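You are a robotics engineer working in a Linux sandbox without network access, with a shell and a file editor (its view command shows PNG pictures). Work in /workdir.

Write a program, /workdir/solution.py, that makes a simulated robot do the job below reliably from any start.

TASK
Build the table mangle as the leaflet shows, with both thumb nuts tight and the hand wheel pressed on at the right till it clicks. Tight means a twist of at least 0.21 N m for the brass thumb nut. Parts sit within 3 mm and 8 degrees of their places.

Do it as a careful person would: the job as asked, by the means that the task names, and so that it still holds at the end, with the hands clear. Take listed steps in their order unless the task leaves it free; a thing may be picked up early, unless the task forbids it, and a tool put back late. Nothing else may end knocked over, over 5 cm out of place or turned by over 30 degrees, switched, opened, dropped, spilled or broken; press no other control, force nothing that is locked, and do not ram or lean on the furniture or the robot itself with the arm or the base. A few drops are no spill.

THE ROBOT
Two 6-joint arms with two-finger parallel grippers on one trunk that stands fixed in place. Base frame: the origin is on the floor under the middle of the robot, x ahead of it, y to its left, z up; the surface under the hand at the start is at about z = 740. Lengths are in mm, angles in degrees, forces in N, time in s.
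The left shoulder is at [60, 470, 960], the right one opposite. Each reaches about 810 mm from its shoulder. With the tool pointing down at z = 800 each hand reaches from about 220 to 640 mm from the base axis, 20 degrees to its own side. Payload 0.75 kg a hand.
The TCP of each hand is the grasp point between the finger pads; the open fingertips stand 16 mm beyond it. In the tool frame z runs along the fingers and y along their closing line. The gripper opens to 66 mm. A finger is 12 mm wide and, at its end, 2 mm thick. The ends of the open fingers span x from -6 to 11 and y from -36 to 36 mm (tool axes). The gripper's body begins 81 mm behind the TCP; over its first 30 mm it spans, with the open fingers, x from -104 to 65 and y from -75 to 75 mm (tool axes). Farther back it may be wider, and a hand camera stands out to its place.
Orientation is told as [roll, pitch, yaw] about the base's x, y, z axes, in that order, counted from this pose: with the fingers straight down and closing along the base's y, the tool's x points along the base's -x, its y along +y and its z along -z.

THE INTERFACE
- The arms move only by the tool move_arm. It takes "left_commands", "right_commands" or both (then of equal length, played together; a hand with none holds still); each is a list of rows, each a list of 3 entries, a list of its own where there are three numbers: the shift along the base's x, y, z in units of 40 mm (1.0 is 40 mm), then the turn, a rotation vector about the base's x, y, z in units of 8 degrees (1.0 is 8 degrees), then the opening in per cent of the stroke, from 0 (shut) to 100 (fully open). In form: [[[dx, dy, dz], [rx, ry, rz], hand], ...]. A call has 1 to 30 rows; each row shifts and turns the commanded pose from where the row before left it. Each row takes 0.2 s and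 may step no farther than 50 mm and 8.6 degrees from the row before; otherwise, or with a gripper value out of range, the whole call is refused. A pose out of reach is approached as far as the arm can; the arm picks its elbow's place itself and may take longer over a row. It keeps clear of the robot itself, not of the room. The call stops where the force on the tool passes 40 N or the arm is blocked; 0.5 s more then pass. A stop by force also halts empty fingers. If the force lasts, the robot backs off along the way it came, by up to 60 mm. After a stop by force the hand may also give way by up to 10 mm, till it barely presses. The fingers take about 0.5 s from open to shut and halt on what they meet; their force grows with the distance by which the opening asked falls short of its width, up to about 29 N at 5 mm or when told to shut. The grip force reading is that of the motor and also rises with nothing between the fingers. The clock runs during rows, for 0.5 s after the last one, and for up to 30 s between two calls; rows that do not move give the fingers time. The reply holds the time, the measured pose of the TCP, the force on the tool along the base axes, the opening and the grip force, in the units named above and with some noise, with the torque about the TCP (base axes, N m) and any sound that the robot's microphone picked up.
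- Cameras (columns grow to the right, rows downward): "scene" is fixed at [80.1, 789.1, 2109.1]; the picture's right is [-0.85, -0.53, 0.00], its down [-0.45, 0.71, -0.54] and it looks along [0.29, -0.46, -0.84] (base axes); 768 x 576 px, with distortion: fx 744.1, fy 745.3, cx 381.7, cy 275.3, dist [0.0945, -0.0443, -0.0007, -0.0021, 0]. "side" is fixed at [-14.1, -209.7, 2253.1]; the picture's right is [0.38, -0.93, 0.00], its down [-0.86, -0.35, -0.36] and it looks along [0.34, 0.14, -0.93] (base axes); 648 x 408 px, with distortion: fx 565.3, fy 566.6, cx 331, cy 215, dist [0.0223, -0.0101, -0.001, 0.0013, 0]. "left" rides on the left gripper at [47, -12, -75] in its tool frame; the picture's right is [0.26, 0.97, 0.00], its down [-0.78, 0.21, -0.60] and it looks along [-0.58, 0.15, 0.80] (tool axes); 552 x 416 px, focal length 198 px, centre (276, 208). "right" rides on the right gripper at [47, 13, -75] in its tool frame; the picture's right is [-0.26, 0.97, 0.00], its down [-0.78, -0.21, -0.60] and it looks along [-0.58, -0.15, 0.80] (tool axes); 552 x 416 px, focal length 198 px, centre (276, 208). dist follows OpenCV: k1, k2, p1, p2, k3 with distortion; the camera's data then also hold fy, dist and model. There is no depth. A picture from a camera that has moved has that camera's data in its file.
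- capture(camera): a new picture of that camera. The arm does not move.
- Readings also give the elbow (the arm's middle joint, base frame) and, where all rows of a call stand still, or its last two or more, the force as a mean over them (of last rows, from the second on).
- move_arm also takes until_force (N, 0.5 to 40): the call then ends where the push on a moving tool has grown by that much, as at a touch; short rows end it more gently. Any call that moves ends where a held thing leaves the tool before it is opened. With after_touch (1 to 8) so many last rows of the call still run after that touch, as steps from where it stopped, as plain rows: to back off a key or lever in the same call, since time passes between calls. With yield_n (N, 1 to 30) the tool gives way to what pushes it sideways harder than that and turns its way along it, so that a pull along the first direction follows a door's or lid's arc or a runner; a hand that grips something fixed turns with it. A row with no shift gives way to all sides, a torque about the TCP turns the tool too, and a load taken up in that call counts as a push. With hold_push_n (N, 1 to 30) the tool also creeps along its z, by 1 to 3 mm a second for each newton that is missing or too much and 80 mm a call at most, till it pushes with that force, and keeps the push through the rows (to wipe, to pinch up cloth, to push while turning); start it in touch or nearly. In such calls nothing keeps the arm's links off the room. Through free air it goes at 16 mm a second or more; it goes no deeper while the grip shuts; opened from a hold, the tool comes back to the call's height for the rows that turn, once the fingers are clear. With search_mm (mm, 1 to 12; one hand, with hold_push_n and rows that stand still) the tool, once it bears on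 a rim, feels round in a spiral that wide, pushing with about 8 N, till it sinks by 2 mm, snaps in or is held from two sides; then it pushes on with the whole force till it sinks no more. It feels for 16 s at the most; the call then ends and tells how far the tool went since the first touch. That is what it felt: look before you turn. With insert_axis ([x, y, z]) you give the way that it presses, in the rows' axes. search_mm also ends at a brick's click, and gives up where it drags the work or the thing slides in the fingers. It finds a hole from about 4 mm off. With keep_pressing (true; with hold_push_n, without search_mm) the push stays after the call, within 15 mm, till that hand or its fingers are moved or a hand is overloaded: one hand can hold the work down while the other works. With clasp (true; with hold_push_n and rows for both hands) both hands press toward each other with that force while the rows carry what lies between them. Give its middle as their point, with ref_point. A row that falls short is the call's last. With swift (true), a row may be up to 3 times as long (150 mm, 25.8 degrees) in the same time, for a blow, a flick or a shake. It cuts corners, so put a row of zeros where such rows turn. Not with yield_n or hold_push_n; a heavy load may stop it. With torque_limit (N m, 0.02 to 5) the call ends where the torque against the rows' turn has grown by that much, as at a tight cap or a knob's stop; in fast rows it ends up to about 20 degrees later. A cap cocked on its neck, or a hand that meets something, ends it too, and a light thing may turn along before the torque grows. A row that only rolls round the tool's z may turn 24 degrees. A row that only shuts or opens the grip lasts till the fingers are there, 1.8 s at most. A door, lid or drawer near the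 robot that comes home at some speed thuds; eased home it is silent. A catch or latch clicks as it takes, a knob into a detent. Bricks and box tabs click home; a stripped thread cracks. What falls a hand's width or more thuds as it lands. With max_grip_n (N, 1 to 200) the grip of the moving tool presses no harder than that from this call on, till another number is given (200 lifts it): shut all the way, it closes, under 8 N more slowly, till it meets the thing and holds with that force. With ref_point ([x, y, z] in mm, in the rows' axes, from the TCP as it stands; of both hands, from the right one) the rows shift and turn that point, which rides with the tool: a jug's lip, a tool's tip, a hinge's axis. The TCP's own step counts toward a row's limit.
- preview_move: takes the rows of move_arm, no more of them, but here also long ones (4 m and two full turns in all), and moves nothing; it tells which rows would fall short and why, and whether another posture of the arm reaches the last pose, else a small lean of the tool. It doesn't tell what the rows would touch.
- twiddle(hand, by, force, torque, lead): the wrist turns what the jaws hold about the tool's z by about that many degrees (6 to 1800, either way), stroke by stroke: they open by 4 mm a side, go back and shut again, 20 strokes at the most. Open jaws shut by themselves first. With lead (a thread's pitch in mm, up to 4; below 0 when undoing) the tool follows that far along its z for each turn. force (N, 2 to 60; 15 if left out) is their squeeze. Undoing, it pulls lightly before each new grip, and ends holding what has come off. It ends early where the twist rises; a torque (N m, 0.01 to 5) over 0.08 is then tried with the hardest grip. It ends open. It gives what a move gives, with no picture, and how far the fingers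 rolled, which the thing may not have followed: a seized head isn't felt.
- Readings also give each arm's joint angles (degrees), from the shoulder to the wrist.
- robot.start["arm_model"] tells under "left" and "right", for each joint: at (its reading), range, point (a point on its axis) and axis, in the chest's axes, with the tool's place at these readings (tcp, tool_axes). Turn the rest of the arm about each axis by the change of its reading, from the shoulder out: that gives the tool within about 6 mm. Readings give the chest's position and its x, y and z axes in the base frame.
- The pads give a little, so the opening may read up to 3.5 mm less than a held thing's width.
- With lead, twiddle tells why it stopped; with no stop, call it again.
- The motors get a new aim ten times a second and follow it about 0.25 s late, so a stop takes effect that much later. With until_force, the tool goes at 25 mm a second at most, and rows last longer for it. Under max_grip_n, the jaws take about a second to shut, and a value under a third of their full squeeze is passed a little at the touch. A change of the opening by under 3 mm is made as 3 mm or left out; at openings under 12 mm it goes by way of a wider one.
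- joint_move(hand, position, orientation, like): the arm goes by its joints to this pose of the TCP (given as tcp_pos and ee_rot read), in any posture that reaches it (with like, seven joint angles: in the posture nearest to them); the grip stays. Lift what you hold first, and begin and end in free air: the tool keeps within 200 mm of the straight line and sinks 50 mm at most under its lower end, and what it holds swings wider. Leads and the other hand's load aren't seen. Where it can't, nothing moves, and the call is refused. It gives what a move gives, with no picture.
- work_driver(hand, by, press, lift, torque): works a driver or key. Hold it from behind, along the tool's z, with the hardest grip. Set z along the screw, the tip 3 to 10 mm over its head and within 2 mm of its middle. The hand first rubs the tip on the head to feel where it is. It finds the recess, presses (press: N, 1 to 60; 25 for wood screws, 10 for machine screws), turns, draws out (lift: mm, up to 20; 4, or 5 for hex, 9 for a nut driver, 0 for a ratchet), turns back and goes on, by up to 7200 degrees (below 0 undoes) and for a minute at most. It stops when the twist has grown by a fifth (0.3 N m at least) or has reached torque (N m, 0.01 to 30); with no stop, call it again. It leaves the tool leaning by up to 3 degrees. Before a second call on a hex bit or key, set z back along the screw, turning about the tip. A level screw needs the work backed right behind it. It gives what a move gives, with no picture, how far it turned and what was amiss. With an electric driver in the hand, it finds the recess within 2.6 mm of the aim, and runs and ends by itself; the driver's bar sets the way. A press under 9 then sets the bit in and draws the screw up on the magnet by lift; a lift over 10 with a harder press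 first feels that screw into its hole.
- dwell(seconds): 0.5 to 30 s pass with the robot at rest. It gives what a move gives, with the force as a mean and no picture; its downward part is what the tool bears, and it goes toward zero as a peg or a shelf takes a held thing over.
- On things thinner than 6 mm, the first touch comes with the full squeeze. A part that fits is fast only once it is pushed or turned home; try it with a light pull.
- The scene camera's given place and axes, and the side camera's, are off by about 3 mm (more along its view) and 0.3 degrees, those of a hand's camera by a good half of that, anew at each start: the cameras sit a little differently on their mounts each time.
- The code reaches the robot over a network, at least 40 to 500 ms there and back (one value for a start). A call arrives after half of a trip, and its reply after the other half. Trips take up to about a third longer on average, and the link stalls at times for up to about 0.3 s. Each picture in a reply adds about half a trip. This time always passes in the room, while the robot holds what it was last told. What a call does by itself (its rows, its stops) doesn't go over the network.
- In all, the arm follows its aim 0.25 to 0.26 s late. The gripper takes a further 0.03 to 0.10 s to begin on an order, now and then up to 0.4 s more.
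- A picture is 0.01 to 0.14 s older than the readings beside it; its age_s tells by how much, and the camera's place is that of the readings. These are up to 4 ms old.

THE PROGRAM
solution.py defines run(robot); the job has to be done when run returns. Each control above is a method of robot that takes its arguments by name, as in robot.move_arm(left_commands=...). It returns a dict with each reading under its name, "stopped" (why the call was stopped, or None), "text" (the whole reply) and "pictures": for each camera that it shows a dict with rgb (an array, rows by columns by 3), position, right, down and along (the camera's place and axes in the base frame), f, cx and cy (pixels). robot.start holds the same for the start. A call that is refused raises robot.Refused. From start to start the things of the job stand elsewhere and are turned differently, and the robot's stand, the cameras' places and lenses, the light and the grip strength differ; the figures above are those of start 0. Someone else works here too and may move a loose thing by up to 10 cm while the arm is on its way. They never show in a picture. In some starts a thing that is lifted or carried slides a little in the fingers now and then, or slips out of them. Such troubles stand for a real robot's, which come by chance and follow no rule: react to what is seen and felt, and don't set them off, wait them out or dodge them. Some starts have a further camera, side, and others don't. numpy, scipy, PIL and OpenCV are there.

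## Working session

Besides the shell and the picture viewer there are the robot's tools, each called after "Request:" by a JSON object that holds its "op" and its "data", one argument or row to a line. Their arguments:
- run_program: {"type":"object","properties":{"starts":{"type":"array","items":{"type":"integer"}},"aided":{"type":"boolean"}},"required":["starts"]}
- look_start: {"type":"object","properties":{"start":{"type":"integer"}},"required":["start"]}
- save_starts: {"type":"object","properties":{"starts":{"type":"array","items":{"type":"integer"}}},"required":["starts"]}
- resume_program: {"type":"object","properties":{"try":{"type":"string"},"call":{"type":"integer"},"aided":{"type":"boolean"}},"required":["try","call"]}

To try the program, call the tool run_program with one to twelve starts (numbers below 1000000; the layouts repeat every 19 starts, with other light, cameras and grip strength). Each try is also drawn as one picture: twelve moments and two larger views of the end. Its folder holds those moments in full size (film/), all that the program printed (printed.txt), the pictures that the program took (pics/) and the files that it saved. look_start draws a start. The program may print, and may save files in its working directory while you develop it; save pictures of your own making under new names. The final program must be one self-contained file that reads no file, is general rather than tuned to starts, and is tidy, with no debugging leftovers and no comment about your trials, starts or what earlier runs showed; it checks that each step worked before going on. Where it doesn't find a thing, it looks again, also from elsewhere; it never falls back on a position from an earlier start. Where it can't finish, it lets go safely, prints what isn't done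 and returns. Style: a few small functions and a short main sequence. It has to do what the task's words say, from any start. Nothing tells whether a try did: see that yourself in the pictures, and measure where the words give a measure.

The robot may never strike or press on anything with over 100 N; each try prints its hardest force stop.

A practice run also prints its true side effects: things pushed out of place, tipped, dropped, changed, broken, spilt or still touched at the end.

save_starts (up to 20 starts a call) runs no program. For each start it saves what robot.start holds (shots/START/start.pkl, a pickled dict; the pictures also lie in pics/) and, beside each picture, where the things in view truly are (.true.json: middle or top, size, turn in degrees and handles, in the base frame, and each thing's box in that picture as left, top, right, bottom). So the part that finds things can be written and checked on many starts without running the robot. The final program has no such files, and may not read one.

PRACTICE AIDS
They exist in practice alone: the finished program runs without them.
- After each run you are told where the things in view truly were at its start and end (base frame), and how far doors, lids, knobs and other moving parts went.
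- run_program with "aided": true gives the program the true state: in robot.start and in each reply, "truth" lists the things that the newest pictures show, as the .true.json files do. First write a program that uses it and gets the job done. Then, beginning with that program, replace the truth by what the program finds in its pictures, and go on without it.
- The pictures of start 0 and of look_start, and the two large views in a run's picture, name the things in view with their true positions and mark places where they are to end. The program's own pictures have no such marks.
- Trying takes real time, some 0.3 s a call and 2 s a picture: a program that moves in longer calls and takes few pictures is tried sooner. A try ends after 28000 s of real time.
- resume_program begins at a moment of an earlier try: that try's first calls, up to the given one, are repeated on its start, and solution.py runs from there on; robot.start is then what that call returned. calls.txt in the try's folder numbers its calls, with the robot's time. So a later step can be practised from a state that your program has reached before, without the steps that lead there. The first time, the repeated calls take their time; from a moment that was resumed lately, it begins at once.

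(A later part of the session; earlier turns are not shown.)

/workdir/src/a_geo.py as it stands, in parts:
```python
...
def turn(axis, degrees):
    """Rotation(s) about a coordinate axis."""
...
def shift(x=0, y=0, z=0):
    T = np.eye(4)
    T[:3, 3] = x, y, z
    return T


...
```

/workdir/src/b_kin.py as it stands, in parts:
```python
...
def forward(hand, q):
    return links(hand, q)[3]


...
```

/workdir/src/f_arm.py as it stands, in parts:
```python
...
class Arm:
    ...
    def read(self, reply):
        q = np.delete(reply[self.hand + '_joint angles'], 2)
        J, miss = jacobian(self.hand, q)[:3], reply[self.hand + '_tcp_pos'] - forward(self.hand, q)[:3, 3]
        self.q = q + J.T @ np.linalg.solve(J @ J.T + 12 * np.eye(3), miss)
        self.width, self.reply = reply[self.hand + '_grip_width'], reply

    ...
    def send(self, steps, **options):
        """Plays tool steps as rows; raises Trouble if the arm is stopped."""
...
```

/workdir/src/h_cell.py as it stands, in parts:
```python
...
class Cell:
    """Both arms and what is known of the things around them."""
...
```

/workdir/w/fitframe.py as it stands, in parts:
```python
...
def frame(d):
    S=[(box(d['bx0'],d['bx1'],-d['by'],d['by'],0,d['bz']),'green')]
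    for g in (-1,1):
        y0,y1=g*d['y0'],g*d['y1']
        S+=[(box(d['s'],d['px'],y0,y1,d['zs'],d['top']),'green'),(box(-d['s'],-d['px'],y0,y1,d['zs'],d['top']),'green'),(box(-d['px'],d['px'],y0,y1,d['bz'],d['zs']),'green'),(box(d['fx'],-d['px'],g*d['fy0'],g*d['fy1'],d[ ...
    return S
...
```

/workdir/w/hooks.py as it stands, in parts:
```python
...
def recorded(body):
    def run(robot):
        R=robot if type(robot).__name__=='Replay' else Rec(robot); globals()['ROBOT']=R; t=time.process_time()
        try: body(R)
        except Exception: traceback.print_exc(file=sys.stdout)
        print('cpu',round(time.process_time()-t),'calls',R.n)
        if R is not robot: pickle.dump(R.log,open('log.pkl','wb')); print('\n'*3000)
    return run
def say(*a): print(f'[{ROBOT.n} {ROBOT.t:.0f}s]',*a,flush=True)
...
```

```bash
cd /workdir && cat src/g_parts.py src/h_cell.py
```

```text
# ---------------------------------------------------------------- how parts are held and where they go

PAD = 3  # the middle of the pads, along the tool's x


class Part(Body):
    """A loose part. Its turns are the rotations that leave it looking the same."""

    def __init__(self, name, shape, turns, *grips):
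        super().__init__(shape)
        self.name, self.turns, self.rests = name, np.array(turns), [shift(z=-shape.corners[0, 2])]
        self.look_alikes = turn(Z, {GREY_ROLLER: (0, 180), WHEEL: range(0, 360, 10)}.get(shape, (0,)))
        self.clearness = 0.75 if shape is PAN else 1
        if shape in (GREY_ROLLER, CREAM_ROLLER):
            self.rests = [shift(z=28)]
        self.in_tool, self.held_width, self.seated, self.last_seen = None, 0, False, np.zeros(3)
        poses, widths, costs = map(np.array, zip(*itertools.chain(*grips)))
        free = hand_gap('left', poses, np.minimum(widths + 10, STROKE), [Body(shape, np.eye(4))], 5) > 2
        self.grips, self.widths, self.costs = poses[free], widths[free], costs[free]


def pinches(axis, width, spots, depths=((5, 0), (10, 0.5)), spins=(0,)):
    """Tool pose, width and cost of each way to pinch along the axis, at each spot (x, y, z, cost)."""
    facing = (turn(Z, -90), np.eye(4), turn(X, 90))[axis]
    return [(turn(Z, spin) @ shift(x, y, z) @ facing @ turn(Y, lean) @ turn(Z, roll) @ shift(-PAD, 0, -depth),
             width, cost + extra)
            for (x, y, z, cost), (depth, extra), spin in itertools.product(spots, depths, spins)
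            for lean in np.arange(0, 360, 6) for roll in (0, 180)]


def along_y(x, z, places, cost=0):
    """Spots along a long part; they cost more away from its middle."""
    return [(x, y, z, cost + (y / 35) ** 2) for y in places]


def hand_gap(hand, tools, widths, bodies, far):
    """Least distance of the hand from the bodies, at each tool pose and opening."""
    return np.min([gaps(shape, poses, bodies, spacing, far) for shape, poses, spacing in hand_pieces(hand, tools, widths)], axis=0)


def make_parts():
    half, upright, lying = turn(Z, [0, 180]), turn(Z, np.arange(0, 360, 10)), turn(Y, np.arange(0, 360, 8))
    middle = (-30, -15, 0, 15, 30)
    pairs = [part for _ in range(2) for part in (
        Part('bearing', BEARING, half, pinches(Y, 25, [(0, 0, 10, 0), (-9, 0, 13, 0.4), (-12, 0, 19, 0.9)])),
        Part('pressure block', BLOCK, half, pinches(Y, 25, [(0, 0, 12.5, 0), (-9, 0, 12.5, 0.5)])),
        Part('buffer', BUFFER, upright, pinches(Y, 21.6, [(0, 0, 14, 0), (0, 0, 19, 0.6)], spins=(0, 5))),
        Part('thumb nut', NUT, upright, pinches(Y, 26, [(0, 0, 12, 0)])))]
    return [Part('cream roller', CREAM_ROLLER, [*lying, *(half[1] @ lying)], pinches(X, 40, along_y(0, 0, middle))),
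            Part('grey roller', GREY_ROLLER, lying, pinches(X, 40, along_y(0, 0, middle))),
            Part('top bar', BAR, half, pinches(X, 14, along_y(0, 18, middle)), pinches(Z, 7.7, along_y(-18, 3.8, middle, 0.5))),
            Part('hand wheel', WHEEL, half[:1], pinches(Y, 23.4, [(0, 0, 24, 0)], spins=range(0, 360, 30))),
            Part('drip pan', PAN, half, pinches(X, 1.2, along_y(-28.1, 16, (-55, -35, -15, 0, 15, 35, 55))),
                 pinches(X, 57.4, along_y(0, 15, (-55, -35, -15, 0, 15, 35, 55), 0.5))),
            Part('feed board', BOARD, half, pinches(X, 41.6, along_y(0, 8, (-45, -25, 0, 25, 45)), ((11, 0),)),
                 pinches(Z, 11.5, along_y(-8, 5.8, (-45, -25, 0, 25, 45)))),
            *pairs]


def way_down(seat, gate, above, short=0):
    """Poses of a part that is lowered to its seat: clear of it, about to enter, and where it is let go."""
    return [shift(z=height) @ seat for height in (above, gate, short)]


def pan_ways():
    """From the front; with its far side raised, the hand needs less reach."""
    tipped = [(a / 12, shift(-29, 0, 10) @ turn(Y, -a) @ shift(29)) for a in (0, 8, 16, 24)]
    return [(cost, [shift(-105, 0, 45) @ T, shift(z=12) @ T, T]) for cost, T in tipped]


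def slide_ways(side, floor, shorts):
    """Down between the posts; where the arm cannot follow all the way, the part slides the rest."""
    return [(short / 12 + abs(yaw) / 2, way_down(shift(0, 95 * side, floor) @ turn(Z, yaw), 168.5 - floor, 184 - floor, short))
            for short in shorts for yaw in (0, -2.5, 2.5)]


def buffer_ways(block):
    return [(short / 4, way_down(block @ shift(z=19), 12.5, 45, short)) for short in (0, 4, 8, 12)]


def roller_ways(height, gate):
    return [(abs(roll) / 30, [shift(z=218) @ turn(Y, roll), shift(z=gate) @ turn(Y, roll * (gate > 150)), shift(z=height)])
            for roll in (0, -20, 20)]


def bar_ways():
    return [(abs(a) / 6, way_down(shift(z=166 + 0.5 * abs(a)) @ turn(Y, a), 27, 42)) for a in (0, -5, 5, -10, 10)]


def nut_ways(side):
    return [(0, way_down(shift(-19.5 * side, 95 * side, 186), 6.5, 25))]


def board_ways():
    tipped = [(a / 6 + short / 8, shift(-52, 0, 66 + 0.2 * a) @ turn(Y, a), short) for a in (0, 4, 8) for short in (0, 4, 8)]
    return [(cost, [shift(-20, 0, 38) @ T, shift(z=19) @ T, shift(z=short) @ T]) for cost, T, short in tipped]


def wheel_ways(roller):
    tip = roller @ shift(y=-141) @ turn(X, 90)
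    return [(0, [tip @ shift(z=out) @ turn(Z, spin) for out in (25, 3, -25)]) for spin in range(0, 360, 15)]
# ---------------------------------------------------------------- the work cell

PARKED = np.array([0, -10, 75, 0, 100, 0.0])
ERROR_DOUBT = np.array([1, 0.7, 0.7, 2.5, 1.5, 4, 1.2, 1.2, 2.2, 0.15, 0.15, 0.15, 2.2, 2.2, 1.5])
SIGHT_DOUBT = np.array([0.5, 0.5, 0.5, 0.15, 0.15, 0.15])


class Cell:
    """Both arms and what is known of the things around them."""

    def __init__(self, robot):
        self.robot, self.random = robot, np.random.default_rng(0)
        self.arms = {hand: Arm(robot, hand) for hand in SIDE}
        self.frame, self.table, self.leaflet, self.rest = Body(FRAME), Body(TABLE), Body(LEAFLET), Body(REST)
        self.parts, self.sightings, self.unseen = [], [], []

    def note(self, *_):
        pass

    def other(self, arm):
        return self.arms['left' if arm.hand == 'right' else 'right']

    def holder(self, part):
        return next((arm for arm in self.arms.values() if arm.load is part), None)

    def things(self, *without):
        """The bodies on the table whose place is known."""
        for arm in self.arms.values():
            if arm.load:
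                arm.load.pose = arm.tool() @ arm.load.in_tool
        bodies = [self.frame, self.leaflet, self.rest, *self.parts]
        return [body for body in bodies if body.pose is not None and body not in without]

    def screens(self, arm, *without):
        """The bodies that may hide something from the arm's camera."""
        return self.things(*without) + self.other(arm).bodies()

    def room(self, arm, q, width=None, far=25):
        """Least distance of the arm and its load from all else, for each row of joint angles."""
        pieces = arm.pieces(q, arm.width if width is None else width)
        fixed = self.things(arm.load) + [self.table, PLATFORM] + self.unseen
        others = self.other(arm).bodies()
        least = [gaps(shape, poses, fixed, spacing, far) for shape, poses, spacing in pieces]
        least += [gaps(shape, poses, others, 25, far + 15) - 15 for shape, poses, _ in pieces]
        if arm.load:
            carried = arm.tool(q) @ arm.load.in_tool
            least.append(gaps(arm.load.shape, carried, fixed + others, 5, far))
            least.append(gaps(arm.load.shape, inv(pieces[1][1]) @ carried, [Body(FORE_LINK, np.eye(4))], 12, far))
        return np.min(least, axis=0)

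    def leg(self, arm, a, b, margin, end_margins):
        """Corners of a free way from joint angles a to b, or None. The wrist flips on its own."""
        corners = [b]
        if a[4] * b[4] < 0:
            flat, tilt = a + (b - a) * a[4] / (a[4] - b[4]), np.eye(6)[4] * 10 * np.sign(a[4])
            corners = [flat + tilt, flat - tilt, b]
        reach = [800, 800, 500, 250, 250, 120]
        q = np.vstack([np.linspace(u, v, int(norm(np.radians(v - u) * reach) / 14) + 2)
                       for u, v in zip([a, *corners], corners)])
        rise = 3.0 * np.arange(len(q))
        need = np.minimum(margin, np.minimum(end_margins[0] + rise, end_margins[1] + rise[::-1]))
        free = all((self.room(arm, q[k::4], far=margin + 1) > need[k::4]).all() for k in range(min(4, len(q))))
        return corners if free else None

    def travel(self, arm, goal, margin=18):
        """Takes the arm to the joint angles on a way that is free."""
        arm.drift = np.eye(4)
        ends = np.minimum(self.room(arm, np.array([arm.q, goal])) - 1.5, margin)
        way, outs, ins = self.leg(arm, arm.q, goal, margin, ends), [], []
        for k in range(60):
            if way:
                return arm.sweep(way, 0.7 if arm.load else 1.0)
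            a, b = (self.raised(q, k) for q in (arm.q, goal))
            first, last = self.leg(arm, arm.q, a, margin, (ends[0], margin)), self.leg(arm, b, goal, margin, (margin, ends[1]))
            outs += [first] if first else []
            ins += [(b, last)] if last else []
            if outs and ins and (first or last):
                middle = self.leg(arm, outs[-1][-1], ins[-1][0], margin, (margin, margin))
                way = middle and outs[-1] + middle + ins[-1][1]
        raise Trouble(f'no free way for the {arm.hand} arm')

    def raised(self, q, k):
        """Joint angles above and behind q; farther off and more random as k grows."""
        lift = 6 + 3 * min(k, 8)
        q = q + [0, -lift, 0.3 * lift, 0, 0, 0] + self.random.normal(size=6) * min(max(k - 2, 0), 15)
        q[4] = np.clip(q[4], -95, 115) if abs(q[4]) > 12 else np.copysign(12, q[4])
        return np.clip(q, [-100, -55, 20, -165, -95, -165], [100, 68, 150, 165, 115, 165])

    def park(self, arm):
        if abs(arm.q - PARKED).max() > 8:
            self.travel(arm, PARKED)

    def viewpoints(self, arm, target, distances, count=1500, steepest=85, flattest=25):
        """Joint angles at which the camera looks at the target point from about those distances."""
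        u = self.random.uniform
        aim = turn(Z, u(0, 360, count)) @ turn(Y, 90 + u(flattest, steepest, count))
        aim[:, :3, 3] = target - aim[:, :3, 2] * u(*distances, (count, 1))
        cameras = aim @ turn(Z, u(0, 360, count)) @ turn(X, u(-25, -5, count))
        q = arm.joints(cameras @ inv(arm.camera_in_tool()), 1)
        return q[leeway(q) > 4]

    def go_look(self, arm, points, distances, cost=None, margin=25, without=(), **limits):
        """Moves the camera to where it sees most of the points, and takes a picture."""
        q = self.viewpoints(arm, points.mean(0), distances, **limits)
        costs = cost(q) if cost else norm((q - arm.q) * [1.5, 1.5, 1, 0.7, 0.7, 0.5], axis=1) / 400
        order = np.argsort(costs)[:120]
        order = order[self.room(arm, q[order], far=margin + 1) > margin][:25]
        if not len(order):
            raise Trouble(f'no place for the {arm.hand} camera to look from')
        screens = self.screens(arm, *without)
        best = min(order, key=lambda i: costs[i] - Camera(arm, arm.tool(q[i])).shows(points, screens).mean())
        self.travel(arm, q[best], min(margin, 30))
        return self.look(arm)

    def look(self, arm, picture=None):
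        view = View(arm, picture or self.robot.capture(camera=arm.hand)['pictures'][arm.hand])
        tone = view.balance(shift(590, 0, 740) if self.table.pose is None else self.table.pose, arm.table_tone)
        arm.table_tone = tone
        return view

    def register(self, view, doubt=2 * SIGHT_DOUBT, reaches=(3, 2, 2)):
        """Corrects the view's pose by the frame's edges in it."""
        screens = self.screens(self.arms[view.hand], self.frame)
        fit = Fit(self.frame, [view], screens, doubt, view.pose, reaches)
        view.pose = self.frame.pose @ inv(fit.pose) @ view.pose
        return fit

    def calibrate(self):
        """Finds the arms' errors and the frame's pose that best explain all sightings of the frame."""
        def misses(x):
            frame = shift(*x[:3]) @ turn(Z, x[3])
            errors = dict(zip(self.arms, x[4:].reshape(2, -1)))
            out = [root @ step_between(np.eye(4), seen @ inv(frame) @ view.pose_with(errors[view.hand]))
                   for view, seen, root in self.sightings]
            return np.concatenate([*out, [x[2] - 740], x[4:] / np.tile(ERROR_DOUBT, 2)])

        pose = self.frame.pose
        x = np.r_[pose[:3, 3], step_between(np.eye(4), pose)[5], np.ravel([a.errors for a in self.arms.values()])]
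        x = least_squares(misses, x, loss='soft_l1', f_scale=2, max_nfev=6, x_scale='jac').x
        self.frame.pose = shift(*x[:3]) @ turn(Z, x[3])
        self.table.pose = self.frame.pose
        for arm, errors in zip(self.arms.values(), x[4:].reshape(2, -1)):
            arm.errors = errors

    def sight_frame(self, view, rough):
        """Adds a picture of the frame to the calibration, if the frame's edges fit it well."""
        reaches = (24, 24, 16, 12, 8, 6, 4, 3, 2, 2) if rough else (10, 6, 4, 3, 2, 2)
        fit = self.register(view, np.array([15, 15, 15, 4, 4, 4]) / (1 if rough else 3), reaches)
        if fit.score > 0.55 and fit.met > 80:
            root = np.linalg.cholesky(inv(inv(fit.weight) + np.diag(SIGHT_DOUBT ** 2))).T
            self.sightings.append((view, inv(view.pose) @ self.frame.pose, root))
            self.calibrate()
        return fit

    def spot_frame(self, views):
        """First guess of the frame's pose: where its shape covers the most green."""
        places = np.array(list(itertools.product(range(450, 760, 10), range(-150, 300, 10), [740])))
        points = FRAME.skin(25)
        ring = carry(shift(-10), box(-90, 90, -155, 155, 0, 0))
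        ring = np.vstack([np.linspace(ring[a], ring[b], 12) for a, b in ((0, 2), (2, 6), (6, 4), (4, 0))])
        green = sum(sign * sample(view.share('green'), view.pixels(places[:, None] + cloud)).mean(1)
                    for view in views for sign, cloud in ((1, points), (-1, ring)))
        self.frame.pose = self.table.pose = shift(*places[green.argmax()])
        return green.max() / len(views)

    def survey_frame(self, arm, count):
        """Looks at the frame in postures that differ as much as they can."""
        views, been = [], [arm.q]
        for k in range(count):
            def sameness(q):
                spread = norm((q[:, None] - np.array(been)) * [2, 1.5, 1, 0.8, 1, 0.5], axis=2)
                return -np.minimum(spread.min(1), 110) / 150 + spread[:, -1] / 800
            known = sum(view.hand == arm.hand for view, _, _ in self.sightings)
            points = carry(self.frame.pose, FRAME.skin(25))
            views.append(self.go_look(arm, points, (230, 330) if known < 2 else (180, 300), sameness,
                                      margin=60 if known < 2 else 35, without=[self.frame]))
            self.sight_frame(views[-1], known < 3)
            been.append(arm.q)
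        return views

    def overview(self, arm, y):
        """A picture of the table around y, from high above its near edge."""
        points = np.array(list(itertools.product(range(380, 760, 60), range(y - 150, y + 151, 50), [760])))

        def slant(q):
            eye = (arm.tool(q) @ arm.camera_in_tool())[:, :3, 3]
            return norm(eye[:, :2] - [420, y], axis=1) / 600 + norm(q - arm.q, axis=1) / 1200
        return self.go_look(arm, points, (370, 450), slant, flattest=50)

    def find_frame(self):
        """Finds the frame and learns from it how far the arms' readings are off."""
        self.table.pose = shift(590, 0, 740)
        self.unseen = [Body(Shape(any=[box(330, 900, -600, 700, 700, 950), box(720, 999, -600, 700, 700, 1050)]), np.eye(4))]
        left, right = self.arms.values()
        for arm in (left, right):
            arm.feel_friction()
        self.park(right)
        views = []
        for y in (100, 0, 200, 300):
            views.append(self.overview(left, y))
            self.spot_frame(views)
            self.sight_frame(views[-1], True)
            if self.sightings:
                break
        else:
            raise Trouble('the frame was not found')
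        self.unseen = [Body(shape, self.frame.pose) for shape in (Shape(any=[box(-260, 300, -600, 600, 0, 50)]), LEAFLET_ZONE)]
        views += self.survey_frame(left, 8)
        self.park(left)
        views += self.survey_frame(right, 8)
        return views
```

```bash
cd /workdir && cat src/i_plan.py src/j_find.py src/m_job.py
```

```text
# ---------------------------------------------------------------- choosing arms and grips

BACK_OFF, WIDE, NARROW = 40, 14, 8  # how far the hand draws back; how far the fingers open to take and to let go
Move = collections.namedtuple('Move', 'kind arm grip width bend way cost taker', defaults=[None])


def reach_cost(q):
    least = leeway(q).min(-1)
    return np.where(least > -1.5, 5 / (np.maximum(least, -1.5) + 3), np.inf)


class Moves:
    """All arms, grips and wrist bends with which a part may go along one of the ways, or back along it.

    A cost is a hope until its move has been checked. A hold is the number of an arm and a grip."""

    def __init__(self, kind, cell, part, grips, ways, spare):
        self.kind, self.arms, self.spare = kind, list(cell.arms.values()), spare
        self.grips, self.widths, grip_costs, self.least_gaps = grips
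        self.obstacles = cell.things(part) + [cell.table, PLATFORM] + cell.unseen
        way_costs, self.ways = (np.array(column) for column in zip(*ways))
        ends = self.ways[:, -1] @ self.grips[:, None]
        hopes = np.array([[reach_cost(arm.joints(ends, bend)[:, :, None]) for bend in (1, -1)] for arm in self.arms])
        self.arm, flipped, self.grip, self.way = np.nonzero(np.isfinite(hopes))
        self.bend, self.hold = 1 - 2 * flipped, 2 * self.grip + self.arm
        self.fee = way_costs[self.way] + grip_costs[self.grip] / 2
        self.cost = self.fee + hopes[np.isfinite(hopes)] + 0.25
        self.checked = np.zeros(len(self.cost), bool)

    def check(self, chosen):
        for number, arm in enumerate(self.arms):
            i = chosen[self.arm[chosen] == number]
            way, g = self.ways[self.way[i]], self.grip[i]
            tools = np.insert(way, -1, (way[:, -2] + way[:, -1]) / 2, axis=1) @ self.grips[g, None]
            tools = np.concatenate([tools, tools[:, -1:] @ [shift(z=-BACK_OFF * k) for k in (0, 0.5, 1)]], 1)
            q, count = arm.joints(tools, self.bend[i, None]), tools.shape[1]
            opening = np.minimum(self.widths[g, None] + self.spare * (np.arange(count) >= count - 3), STROKE)
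            gap = np.where(abs(np.diff(q, axis=1)).max((1, 2)) < 50, 12.0, 0)
            for coarse, k in itertools.product((6, 1), np.roll(range(count), 3)):
                alive = np.flatnonzero(gap > self.least_gaps[g])
                for shape, poses, spacing in arm.pieces(q[alive, k], opening[alive, k]):
                    gap[alive] = np.minimum(gap[alive], gaps(shape, poses, self.obstacles, spacing * coarse, 12))
            cost = self.fee[i] + reach_cost(q) + 3 / np.maximum(gap, 1)
            self.cost[i] = np.where(gap > self.least_gaps[g], cost, np.inf)
        self.checked[chosen] = True

    def move(self, i):
        g = self.grip[i]
        return Move(self.kind, self.arms[self.arm[i]], self.grips[g], self.widths[g], self.bend[i],
                    self.ways[self.way[i]], self.cost[i])


class Handovers:
    """Pairs of moves with which one arm may pass a part to the other in the air."""

    def __init__(self, cell, part, grips, wishes, count=40000):
        u = cell.random.uniform
        poses = turn(Y, u(-50, 50, 40)) @ turn(Z, u(0, 360, 40)) @ turn(X, u(-15, 15, 40))
        poses[:, :3, 3] = u([380, -80, 980], [440, 80, 1040], (40, 3))
        self.moves = m = Moves('pass', cell, part, grips, [(0, [pose, pose]) for pose in poses], WIDE)
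        pairs = [np.zeros((2, 0), int)]
        for way, arm in itertools.product(range(40), range(2)):
            odds = [np.exp(-m.cost - wish[m.hold]) * (m.way == way) * (m.arm == (arm + k) % 2) for k, wish in enumerate(wishes)]
            if min(map(np.sum, odds)) > 0:
                pairs.append([cell.random.choice(len(p), count // 80, p=p / p.sum()) for p in odds])
        self.giver, self.taker = np.hstack(pairs)
        self.cost, self.checked = m.cost[self.giver] + m.cost[self.taker], np.zeros(len(self.giver), bool)

    def check(self, chosen):
        m = self.moves
        for number in range(2):
            i = chosen[m.arm[self.giver[chosen]] == number]
            gap = np.full(len(i), 25.0)
            for backs in ((0, 0), (0, BACK_OFF), (BACK_OFF, 0)):
                alive, pieces = np.flatnonzero(gap > 12), []
                for arm, j, back in zip(np.roll(m.arms, number), (self.giver[i[alive]], self.taker[i[alive]]), backs):
                    q = arm.joints(m.ways[m.way[j], -1] @ m.grips[m.grip[j]] @ shift(z=-back), m.bend[j])
                    gap[alive] *= leeway(q) > 3
                    pieces.append(arm.pieces(np.nan_to_num(q), m.widths[m.grip[j]] + WIDE)[1:])
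                for (a, at, spacing), (b, there, _) in itertools.product(*pieces):
                    gap[alive] = np.minimum(gap[alive], gaps(a, inv(there) @ at, [Body(b, np.eye(4))], 3 * spacing, 25))
            self.cost[i] += np.where(gap > 12, 25 / np.maximum(gap, 1) - 1, np.inf)
        self.checked[chosen] = True

    def move(self, i):
        return self.moves.move(self.giver[i])._replace(taker=self.moves.move(self.taker[i]), cost=self.cost[i])


def least_by(keys, costs, count):
    least = np.full(count, np.inf)
    np.minimum.at(least, keys, costs)
    return least


def cheapest(start, chain, limit):
    """Cost and moves of the cheapest path through the chain, if it is under the limit.

    Each link is a table with the states that its moves lead from and to; start is the cost of each first state."""
    size = len(start) + 1000
    for turn_number in range(40):
        costs = [table.cost + 0.12 * turn_number * ~table.checked + 1e-9 * np.arange(len(table.cost)) for table, _, _ in chain]
        before, after = [start[chain[0][1]]], [0]
        for (_, _, out), (_, into, _), cost in zip(chain, chain[1:], costs):
            before.append(least_by(out, before[-1] + cost, size)[into])
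        for (_, into, _), (_, _, out), cost in zip(chain[::-1], chain[-2::-1], costs[::-1]):
            after.insert(0, least_by(into, after[0] + cost, size)[out])
        totals = [sum(terms) for terms in zip(before, costs, after)]
        if totals[0].min(initial=np.inf) > limit + 0.12 * turn_number * len(chain):
            break
        best = [(table, total.argmin()) for (table, _, _), total in zip(chain, totals)]
        if all(table.checked[i] for table, i in best):
            return totals[0].min(), [table.move(i) for table, i in best]
        for (table, _, _), total in zip(chain, totals):
            i = np.flatnonzero(~table.checked & (total < np.inf))
            table.check(i[np.argsort(total[i])[:int(80 * 1.5 ** min(turn_number, 10))]])
    return np.inf, None


def lifts(poses, turns):
    return [(0, [shift(z=30) @ pose @ T, pose @ T]) for pose in poses for T in turns]


def free_places(cell, part):
    """Where the part may stand on the table, near the front edge, between the arms."""
    yaws = [0] if len(part.turns) > 2 else np.arange(0, 180, 20)
    places = np.array([cell.table.pose @ shift(x, y) @ turn(Z, yaw) @ part.rests[0]
                       for x, y, yaw in itertools.product((-245, -220, -195), range(-220, 200, 30), yaws)])
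    gap = gaps(part.shape, places, cell.things(part), 8, 40)
    inside = carry(inv(cell.table.pose) @ places, part.shape.corners)[..., 0].min(1) > TABLE.corners[0, 0] + 3
    return cell.random.permutation(places[(gap > 25) & inside])[:14 if len(yaws) == 1 else 60]


def route(cell, part, ways):
    """The moves that bring the part to the end of one of the ways: directly, or changing grip on the way."""
    ways, holder = [(cost, np.array(way) @ T) for cost, way in ways for T in part.turns], cell.holder(part)
    grips = part.grips, part.widths, part.costs, np.full(len(part.grips), 1.5)
    start, first, found = np.zeros(2 * len(part.grips)), [], (np.inf, None)
    if holder:
        held, number = [np.array([x]) for x in (inv(part.in_tool), part.held_width, 0, 0.3)], int(holder.hand == 'right')
        put = Moves('put', cell, part, held, ways, NARROW)
        found = cheapest(np.where(np.arange(2) == number, 0, np.inf), [(put, put.hold, put.hold)], 20)
        if found[0] < 6:
            return found[1]
        grips = [np.concatenate(pair) for pair in zip(grips, held)]
        start = np.where(np.arange(len(start) + 2) == len(start) + number, 0, np.inf)
    else:
        take = Moves('take', cell, part, grips, lifts([part.pose], part.turns), WIDE)
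        first = [(take, take.hold, take.hold)]
    put = Moves('put', cell, part, grips, ways, NARROW)
    last = [(put, put.hold, put.hold)]

    def consider(fee, middle):
        nonlocal found
        cost, moves = cheapest(start + fee, first + middle + last, min(found[0], 40))
        found = min(found, (cost, moves), key=lambda pair: pair[0])

    if not holder:
        consider(0, [])
    places, turns = free_places(cell, part), part.turns[::max(1, len(part.turns) // 12)]
    if found[0] > 7 and len(places):
        lay = Moves('lay', cell, part, grips, lifts(places, turns), WIDE)
        consider(3, [(lay, lay.hold, lay.way // len(turns)), (lay, lay.way // len(turns), lay.hold)])
    if found[0] > 10 and part.shape.radius > 60:
        sources = start + (least_by(take.hold, take.cost, len(start)) if first else 0)
        goals = least_by(put.hold, put.cost, len(start))
        for stages in ([sources, goals], [sources, np.zeros(len(start)), goals]):
            if found[0] > 4 + 4 * len(stages):
                tables = [Handovers(cell, part, grips, wishes) for wishes in itertools.pairwise(stages)]
                consider(4 * len(tables), [(h, h.moves.hold[h.giver], h.moves.hold[h.taker]) for h in tables])
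    if not found[1]:
        raise Trouble(f'no way to bring the {part.name} to its place')
    return found[1]
# ---------------------------------------------------------------- finding the parts

ROUGHLY_LYING, LYING = np.array([5, 5, 1.5, 0.4, 0.4, 8]), np.array([2.5, 2.5, 1.5, 0.4, 0.4, 4])


def fit_lying(part, pose, views, others, doubt):
    """Fits a part that lies on the table, also turned in the ways that look much alike."""
    pivot = shift(*pose[:3, 3])
    fit = best_fit(Body(part.shape, pose), views, others, doubt, pivot)
    if len(part.look_alikes) > 1:
        bodies = [Body(part.shape, fit.pose @ T) for T in part.look_alikes]
        body = max(bodies, key=lambda body: sum(evidence(body, view, others) for view in views))
        fit = Fit(body, views, others, ROUGHLY_LYING, shift(*body.pose[:3, 3]), (3, 3, 2, 2))
    return fit


def search(cell, part, views):
    """Looks for the part all over the table in the views, and takes the best fit for its pose if it is good."""
    def area(step):
        x, y = np.meshgrid(np.arange(-270, 260, step), np.arange(-620, 560, step))
        return carry(cell.table.pose, np.dstack([x, y, 0 * x]))

    part.pose, fits = None, []
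    others = cell.things() + [Body(LEAFLET_ZONE, cell.frame.pose)]
    found = [(colour, pose, view) for view in views for rest in part.rests
             for colour, pose in spot(view, part.shape, rest, area, others)]
    found.sort(key=lambda item: -item[0])
    for colour, pose, view in found[:5]:
        if colour > found[0][0] - 0.25 and all(norm(pose[:3, 3] - fit.pose[:3, 3]) > 6 for _, fit in fits):
            near = [v for v in views if v is view or v.shows(carry(pose, part.shape.skin(10)), others).mean() > 0.6]
            for yaw in (0, 90) if part.shape in (BEARING, BLOCK) else (0,):
                turned = stepped(pose, np.array([0, 0, 0, 0, 0, yaw]))
                fits.append((colour, fit_lying(part, turned, near, cell.things(), ROUGHLY_LYING)))
    if fits:
        colour, best = max(fits, key=lambda item: item[1].score + 0.3 * item[0])
        cell.note('search', part, colour, best, fits)
        if best.score + 0.3 * colour > 0.65 * part.clearness:
            part.pose = best.pose
    return part.pose is not None


def overviews(cell, places):
    views = []
    for y in places:
        arm = cell.arms['left' if y > 50 else 'right']
        cell.park(cell.other(arm))
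        views.append(cell.overview(arm, y))
    return views


def rest_under(cell, roller):
    """The pose of the rest, which holds both rollers side by side."""
    axis, middle = roller.pose[:3, 1], roller.pose[:3, 3]
    pose = shift(*middle[:2], cell.table.pose[2, 3]) @ turn(Z, np.degrees(np.arctan2(-axis[0], axis[1])))
    return pose @ shift(-42.2 * np.sign(pose[0, 0]))


def find_parts(cell):
    """Takes stock of the table; looks again from elsewhere for what is missing."""
    views = []
    for places in ((-250, -50, 150, 400), (480, 280, 0, -170), (-320, -100, 100, 340)):
        views += overviews(cell, places)
        for part in cell.parts:
            if part.pose is None and search(cell, part, views) and part.shape is GREY_ROLLER:
                cell.rest.pose = rest_under(cell, part)
        if all(part.pose is not None for part in cell.parts):
            break
    cell.unseen = [Body(LEAFLET_ZONE, cell.frame.pose)]


def find_again(cell, part):
    """Looks for a part that has gone, first around where it was last seen."""
    part.pose, views = None, []
    for offset in (0, -90, 90, -200, 200, -400, 400):
        views += overviews(cell, [int(np.clip(part.last_seen[1] + offset, -330, 480))])
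        if len(views) > 1 and search(cell, part, views):
            return
    raise Trouble(f'the {part.name} was not found')
# ---------------------------------------------------------------- the job


def pick_part(cell, name, side=0):
    """The loose part of that name; of two, the one that lies more to that side."""
    loose = [part for part in cell.parts if part.name == name and not part.seated]
    return max(loose, key=lambda part: -np.inf if part.pose is None else side * part.pose[1, 3])


def steps():
    yield 'drip pan', 0, lambda cell: (pan_ways(), shift(z=10))
    for s in (-1, 1):
        yield 'bearing', s, lambda cell, s=s: (slide_ways(s, 49, (0, 25, 50)), shift(0, 95 * s, 49))
    yield 'grey roller', 0, lambda cell: (roller_ways(68, 84), shift(z=68))
    yield 'cream roller', 0, lambda cell: (roller_ways(108, 182), shift(z=108))
    for s in (-1, 1):
        yield 'pressure block', s, lambda cell, s=s: (slide_ways(s, 120, (0, 20)), shift(0, 95 * s, 120))
    for s in (-1, 1):
        yield 'buffer', s, lambda cell, s=s: (buffer_ways(shift(0, 95 * s, 120)), shift(0, 95 * s, 139))
    yield 'top bar', 0, lambda cell: (bar_ways(), shift(z=166))
    for s in (-1, 1):
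        yield 'thumb nut', s, lambda cell, s=s: (nut_ways(s), shift(-19.5 * s, 95 * s, 174))
    yield 'feed board', 0, lambda cell: (board_ways(), shift(-52, 0, 66))
    yield 'hand wheel', 0, lambda cell: (wheel_ways(shift(z=68)), shift(0, -116, 68) @ turn(X, 90))
```

```bash
cd /workdir && cat src/k_hand.py w/job.py w/hooks.py w/build.py
```

```text
# ---------------------------------------------------------------- taking and placing

SLIPPED, HELD = np.array([3, 0.7, 3, 1.5, 7, 1.5]), np.array([1.5, 0.7, 1.5, 1, 2.5, 1])
OFFERED = np.array([2.5, 2.5, 2.5, 1.2, 1.2, 1.2])


def sight_loose(cell, arm, part, first):
    """Corrects the pose of a part that is about to be taken; returns how it has moved."""
    view, giver, before = cell.look(arm), cell.holder(part), part.pose
    screens, pivot = cell.screens(arm, part), shift(*part.middle())
    if not first:
        fit = Fit(part, [view], screens, (OFFERED if giver else LYING) / 2, pivot)
    elif giver:
        fit = best_fit(part, [view], screens, OFFERED, pivot)
    else:
        fit = fit_lying(part, part.pose, [view], screens, ROUGHLY_LYING)
    cell.note('loose', part, view, fit)
    if fit.score < 0.42 * part.clearness:
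        if not giver:
            part.last_seen = part.middle()
            search(cell, part, [view])
        raise Trouble(f'the {part.name} was not where it had been')
    part.pose = fit.pose
    if giver:
        part.in_tool = inv(giver.tool()) @ part.pose
    return part.pose @ inv(before)


def sight_held(cell, arm, doubt=SLIPPED, at_frame=False):
    """Measures how the part lies in the hand and, at the frame, where the hand truly is."""
    part, view = arm.load, cell.look(arm)
    screens = cell.screens(arm, part)
    fit = (best_fit if doubt is SLIPPED else Fit)(part, [view], screens, doubt, arm.tool() @ shift(PAD, 0, 6))
    cell.note('held', part, view, fit)
    if fit.score > 0.35 * part.clearness:
        part.in_tool = inv(arm.tool()) @ fit.pose
    if at_frame:
        before = view.pose
        cell.note('frame', cell.frame, view, cell.register(view))
        arm.drift = view.pose @ inv(before) @ arm.drift
    return view


def grasp(cell, part, move):
    """Goes to the part, looks at it again and shuts the fingers on it."""
    arm, goal, part.pose = move.arm, move.way[-1] @ move.grip, move.way[-1]
    arm.set_fingers(move.width + WIDE)
    cell.travel(arm, arm.joints(goal @ shift(z=-BACK_OFF), move.bend))
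    seen = sight_loose(cell, arm, part, True) @ goal
    if norm(step_between(goal, seen)) > 9:
        raise Trouble(f'the {part.name} lies otherwise than was thought')
    cell.note('settle', arm.settle(seen @ shift(z=-BACK_OFF), ROUGH))
    arm.glide(seen @ shift(z=-4))
    cell.note('glide', step_between(arm.tool(), seen @ shift(z=-4)))
    seen = sight_loose(cell, arm, part, False) @ seen
    cell.note('settle', arm.settle(seen, np.array([1.5, 1.5, 2, 1.5, 1.5, 1.5])))
    arm.set_fingers(0)
    cell.note('width', arm.width, move.width, arm.reply[arm.hand + '_grip_force'], step_between(arm.tool(), seen))
    if not -4 < arm.width - move.width < 3:
        arm.set_fingers(move.width + WIDE)
        arm.glide(arm.tool() @ shift(z=-BACK_OFF))
        raise Trouble(f'the fingers missed the {part.name}')
    part.in_tool, part.held_width, arm.load = inv(arm.tool()) @ part.pose, move.width, part
    part.in_tool[1, 3] -= (part.in_tool @ move.grip)[1, 3]


def let_go(cell, arm, spare):
    """Opens the fingers and draws the hand back along them."""
    cell.things()
    part, arm.load = arm.load, None
    arm.drive([arm.q], learn=False)
    arm.set_fingers(part.held_width + spare)
    arm.glide(arm.tool() @ shift(z=-BACK_OFF))


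def take(cell, part, move):
    cell.park(cell.other(move.arm))
    grasp(cell, part, move)
    move.arm.glide(shift(z=30) @ move.arm.tool())
    sight_held(cell, move.arm)


def hand_over(cell, part, move):
    giver, taker = move.arm, move.taker.arm
    cell.park(taker)
    cell.travel(giver, giver.joints(move.way[-1] @ move.grip, move.bend))
    giver.settle(move.way[-1] @ move.grip, ROUGH)
    sight_held(cell, giver)
    width = part.held_width
    grasp(cell, part, move.taker._replace(way=[giver.tool() @ part.in_tool]))
    giver.load = None
    giver.set_fingers(width + WIDE)
    giver.glide(giver.tool() @ shift(z=-BACK_OFF))
    cell.park(giver)
    sight_held(cell, taker)


def lay(cell, part, move):
    arm = move.arm
    cell.travel(arm, arm.joints(move.way[0] @ move.grip, move.bend))
    sight_held(cell, arm)
    goal = move.way[-1] @ inv(part.in_tool)
    arm.glide(shift(z=6) @ goal)
    arm.glide(shift(z=-4) @ goal, 4)
    cell.note('lay', step_between(goal, arm.tool()))
    let_go(cell, arm, WIDE)
    part.pose = move.way[-1]


def fetch(cell, part, ways):
    """Gets the part into a hand that can put it in; returns that move."""
    for _ in range(6):
        if part.pose is None:
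            find_again(cell, part)
        move = route(cell, part, ways)[0]
        cell.note('move', move)
        if move.kind == 'put':
            return move
        {'take': take, 'pass': hand_over, 'lay': lay}[move.kind](cell, part, move)
    raise Trouble(f'no good grip on the {part.name}')


def line_up(cell, part, move):
    """Brings the part to the gate of its way."""
    arm, (hover, gate, _) = move.arm, move.way
    cell.travel(arm, arm.joints(hover @ move.grip, move.bend))
    sight_held(cell, arm, at_frame=True)
    near = stepped(gate, 4 * step_between(gate, hover) / norm(hover[:3, 3] - gate[:3, 3]))
    arm.settle(hover @ inv(part.in_tool), ROUGH, point=part.in_tool)
    arm.glide(near @ inv(part.in_tool))
    sight_held(cell, arm, HELD, at_frame=True)
    cell.note('settle', arm.settle(gate @ inv(part.in_tool), point=part.in_tool))


def enter(cell, part, move):
    """Lowers the part from the gate to the end of its way, feeling around where it catches."""
    arm, (_, gate, end) = move.arm, move.way
    length = norm(end[:3, 3] - gate[:3, 3])
    step = step_between(gate, end) / length
    for depth in sorted({min(14, length + 3), length + 3}):
        goal = stepped(gate, step * min(depth, length))
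        aim = shift(*step[:3] * max(depth - length, 0)) @ goal
        arm.glide(aim @ inv(part.in_tool), 4 if depth < 20 else 8, learn=False)
        for radius in (1.5, 2.5, None):
            short = step_between(arm.tool() @ part.in_tool, goal)
            cell.note('enter', depth, short, arm.reply[arm.hand + '_ft_force'])
            if short[:3] @ step[:3] < 4:
                break
            if not radius:
                raise Trouble(f'the {part.name} does not go in')
            a = np.linspace(0, 4 * np.pi, 17)
            circles = [shift(x, y) @ aim @ inv(part.in_tool) for x, y in radius * np.c_[np.cos(a), np.sin(a)]]
            arm.drive(list(arm.joints(np.array([*circles, aim @ inv(part.in_tool)]))), learn=False)


def check_seat(cell, arm, part, seat):
    """Whether the part is seen to sit at the seat."""
    pose = min((seat @ T for T in part.turns), key=lambda T: norm(step_between(part.pose, T)[3:]))
    released, part.pose = part.pose, pose
    view = cell.look(arm)
    cell.note('frame', cell.frame, view, cell.register(view))
    fit = Fit(part, [view], cell.screens(arm, part), np.array([2, 2, 2, 3, 3, 3]), shift(*part.middle()), (5, 3, 2, 2))
    cell.note('seat', part, view, fit)
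    return fit.score > 0.3 and norm(fit.step[:3]) < 3


def mount(cell, part, ways, seat):
    ways, seat = [(cost, cell.frame.pose @ np.array(way)) for cost, way in ways], cell.frame.pose @ seat
    for _ in range(3):
        try:
            move = fetch(cell, part, ways)
            break
        except Trouble as trouble:
            print(trouble)
    line_up(cell, part, move)
    enter(cell, part, move)
    let_go(cell, move.arm, NARROW)
    part.seated = check_seat(cell, move.arm, part, seat)
def job(robot):
    c,k0=begin(robot,RESUME)
    for k,(name,side,fn) in enumerate(steps()):
        if k<k0 or k in SKIP: continue
        snapshot(c,k)
        if k>LAST: break
        say('=====',name,side)
        try:
            part=pick_part(c,name,side); mount(c,part,*fn(c)); say('seated',part.seated); part.seated=True
        finally: flush_sheet(str(k))
RESUME=None; LAST=2; SKIP=[]
run=recorded(job)
# ---- DEV HOOKS
import pickle,time,traceback,sys,os
np.set_printoptions(precision=1,suppress=True,linewidth=200)
_src=open('/workdir/w/P.py').read(); exec(_src[_src.index('def draw('):])
class Rec:
    def __init__(s,robot):
        s._r=robot; s.start=robot.start; s.Refused=robot.Refused; s.log=[('start',{},s.pack(robot.start))]; s.n=0; s.t=0; s.truth=robot.start.get('truth')
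    def pack(s,r):
        r=dict(r)
        if r.get('pictures'): r['pictures']={k:{**p,'rgb':cv2.imencode('.png',p['rgb'],[cv2.IMWRITE_PNG_COMPRESSION,1])[1]} for k,p in r['pictures'].items() if k in SIDE}
        return r
    def __getattr__(s,name):
        def call(**kw):
            r=getattr(s._r,name)(**kw); s.n+=1; s.t=r.get('t',s.t); s.log.append((name,kw,s.pack(r)))
            if r.get('truth'): s.truth=r['truth']
            return r
        return call
def recorded(body):
    def run(robot):
        R=robot if type(robot).__name__=='Replay' else Rec(robot); globals()['ROBOT']=R; t=time.process_time()
        try: body(R)
        except Exception: traceback.print_exc(file=sys.stdout)
        print('cpu',round(time.process_time()-t),'calls',R.n)
        if R is not robot: pickle.dump(R.log,open('log.pkl','wb')); print('\n'*3000)
    return run
def say(*a): print(f'[{ROBOT.n} {ROBOT.t:.0f}s]',*a,flush=True)
def desc(o):
    T=o.way[-1]@o.grip; q=o.arm.joints(np.array(o.way)@o.grip,o.bend)
    return f"{o.kind}:{o.arm.hand[0]} c{o.cost:.1f} w{o.width:.0f} t{np.degrees(np.arccos(-T[2,2])):.0f} az{np.degrees(np.arctan2(T[1,2],T[0,2])):.0f}{'v^'[int(T[2,0]>0)]} L{leeway(q).min():.0f} z{o.way[-1][2,3]-740:.0f}"+(' >'+desc(o.taker) if o.taker else '')
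SHEET=[]
def note(cell,kind,*a):
    if kind=='search': say('search',a[0].name,round(a[1],2),round(a[2].score,2),xyz(a[2].pose))
    elif kind=='move': say(desc(a[0]))
    elif len(a)==3 and isinstance(a[2],Fit):
        body,view,fit=a; say(kind,getattr(body,'name',''),view.hand,f'{fit.score:.2f} {fit.met}',fit.step,'sd',np.sqrt(np.diag(inv(fit.weight))))
        b=body if kind=='frame' else fit.body
        try: SHEET.append(draw(view,[b],cell.things(body),size=330,pad=25,text=f'{ROBOT.n} {kind} {fit.score:.2f}'))
        except Exception as e: pass
    else: say(kind,*a)
Cell.note=note
def flush_sheet(name):
    if SHEET: tile(SHEET[:25],f'sheet_{name}.jpg',5); del SHEET[:25]
    if SHEET: flush_sheet(name+'b')
def snapshot(cell,k):
    names={id(p):i for i,p in enumerate(cell.parts)}
    arms={h:{**{n:v for n,v in a.__dict__.items() if n not in('robot','load','reply')},'load':names.get(id(a.load))} for h,a in cell.arms.items()}
    parts=[{n:v for n,v in p.__dict__.items() if n in('pose','in_tool','held_width','seated','last_seen')} for p in cell.parts]
    pickle.dump(dict(arms=arms,parts=parts,frame=cell.frame.pose,rest=cell.rest.pose,k=k,n=ROBOT.n,start=START),open(f'snap_{k}.pkl','wb')); say('== SNAP',k)
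def restore(path,robot=None):
    import types
    S=pickle.load(open(path,'rb')); c=Cell(types.SimpleNamespace(start=S['start'])); c.robot=robot; c.parts=make_parts(); globals()['START']=S['start']
    for p,d in zip(c.parts,S['parts']): p.__dict__.update(d)
    for h,a in c.arms.items():
        a.__dict__.update(S['arms'][h]); a.robot=robot; a.load=None if a.load is None else c.parts[a.load]
    c.frame.pose=c.table.pose=S['frame']; c.rest.pose=S['rest']; c.unseen=[Body(LEAFLET_ZONE,c.frame.pose)]
    if robot: robot.n=S['n']
    return c,S['k']
def begin(robot,resume=None):
    if resume: return restore(resume,robot)
    globals()['START']={**{k:v for k,v in robot.start.items() if k!='pictures'},'pictures':{h:{**robot.start['pictures'][h],'rgb':None} for h in SIDE}}
    c=Cell(robot); c.parts=make_parts(); c.find_frame(); say('frame',xyz(c.frame.pose),len(c.sightings),[a.errors for a in c.arms.values()],[a.band*10 for a in c.arms.values()]); del SHEET[:]
    find_parts(c); return c,0
import glob,sys
mode=sys.argv[1] if len(sys.argv)>1 else 'dev'
text='\n\n'.join(open(f).read().rstrip('\n')+'\n' for f in sorted(glob.glob('/workdir/src/[a-z]_*.py')))
if mode!='final':
    text+='\n\n'+open('/workdir/w/hooks.py').read()
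    if mode!='dev': text+='\n\n'+open(mode).read()
open('/workdir/solution.py','w').write(text); compile(text,'solution.py','exec'); print(len(text.splitlines()),'lines')
```

```bash
cd /workdir && cat > w/t3.py <<'EOF'
def job(robot):
    c=Cell(robot); a=c.arms['left']; c.frame.pose=c.table.pose=shift(590,100,740)
    np.set_printoptions(precision=2)
    def jm(q,tag=''):
        q=np.array(q,float); T=forward('left',q); R=T[:3,:3]@inv(turn(Y,180)[:3,:3]); t=robot.t
        try:
            r=robot.joint_move(hand='left',position=T[:3,3].tolist(),orientation=Rotation.from_matrix(R).as_euler('xyz',degrees=True).tolist(),like=np.insert(q,2,0).tolist()); q0=a.q; a.read(r)
            say(tag,f'dt {robot.t-t:.1f}','mv',a.q-q0,'left',q-a.q,'xyz',np.array(r['left_tcp_pos'])-T[:3,3],r['stopped'] or '')
        except robot.Refused as e: say('refused',q,e)
    A=np.array([20,15,55,20,60,0.]); d=np.array([3,4,4,3,3,3.])
    for k in range(3): jm(A-d,'A-'); jm(A,'A+')
    for k in range(1,7): jm(A+0.1*k,'step')
    for k in range(5,-22,-2): jm(A+0.1*k,'back')
    for k in range(2): jm(A+d,'B'); jm(A,'A-')
    q0=a.q; a.send([np.zeros(6)]*3); say('zero',a.q-q0)
    q0=a.q; a.read(robot.dwell(seconds=10)); say('dwell',a.q-q0)
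    for q in ([50,25,19,20,90,0],[50,25,19,20,90,0],[50,20,25,20,90,0],[50,25,30,20,90,0],[50,20,25,20,90,0],[50,-30,110,20,30,0],[50,-25,115,20,30,0],[50,-30,110,20,30,0]): jm(q,str(q))
run=recorded(job)
EOF
python w/build.py w/t3.py
```

```text
1555 lines
```

Request:
{"op": "run_program", "data": {
  "starts": [20]
}}

```text
start 20: the program ran to its end; ended at 46 s after 40 calls; force stops 0; side effects: none; picture: runs/017_start20/film.png
truly, at the start (base frame, mm): drip pan middle [412.0, -161.0, 752.0], turned -107.0 degrees; wooden bearing middle [413.0, 309.0, 753.0], turned -79.0 degrees; pressure block middle [469.0, 88.0, 754.0], turned -125.0 degrees; rubber buffer middle [412.0, 21.0, 752.0], turned -70.0 degrees; wooden bearing middle [423.0, 239.0, 753.0], turned -70.0 degrees; pressure block middle [463.0, 170.0, 754.0], turned -108.0 degrees; rubber buffer middle [471.0, -40.0, 752.0], turned -72.0 degrees; grey roller middle [694.0, 465.0, 768.0], turned -152.0 degrees; cream roller middle [612.0, 438.0, 768.0], turned 28.0 degrees; top bar middle [491.0, 451.0, 753.0], turned -91.0 degrees; feed board middle [385.0, 477.0, 746.0], turned -81.0 degrees; brass thumb nut middle [562.0, -89.0, 748.0], turned -70.0 degrees; brass thumb nut middle [502.0, -142.0, 748.0], turned -125.0 degrees; hand wheel middle [596.0, -208.0, 757.0], turned -103.0 degrees
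truly, at the end (base frame, mm): drip pan middle [412.0, -161.0, 752.0], turned -107.0 degrees; wooden bearing middle [413.0, 309.0, 753.0], turned -79.0 degrees; pressure block middle [469.0, 88.0, 754.0], turned -125.0 degrees; rubber buffer middle [412.0, 21.0, 752.0], turned -70.0 degrees; wooden bearing middle [423.0, 239.0, 753.0], turned -70.0 degrees; pressure block middle [463.0, 170.0, 754.0], turned -108.0 degrees; rubber buffer middle [471.0, -40.0, 752.0], turned -72.0 degrees; grey roller middle [694.0, 465.0, 768.0], turned -152.0 degrees; cream roller middle [612.0, 438.0, 768.0], turned 28.0 degrees; top bar middle [491.0, 451.0, 753.0], turned -91.0 degrees; feed board middle [385.0, 477.0, 746.0], turned -81.0 degrees; brass thumb nut middle [562.0, -89.0, 748.0], turned -70.0 degrees; brass thumb nut middle [502.0, -142.0, 748.0], turned -125.0 degrees; hand wheel middle [596.0, -208.0, 757.0], turned -103.0 degrees
```

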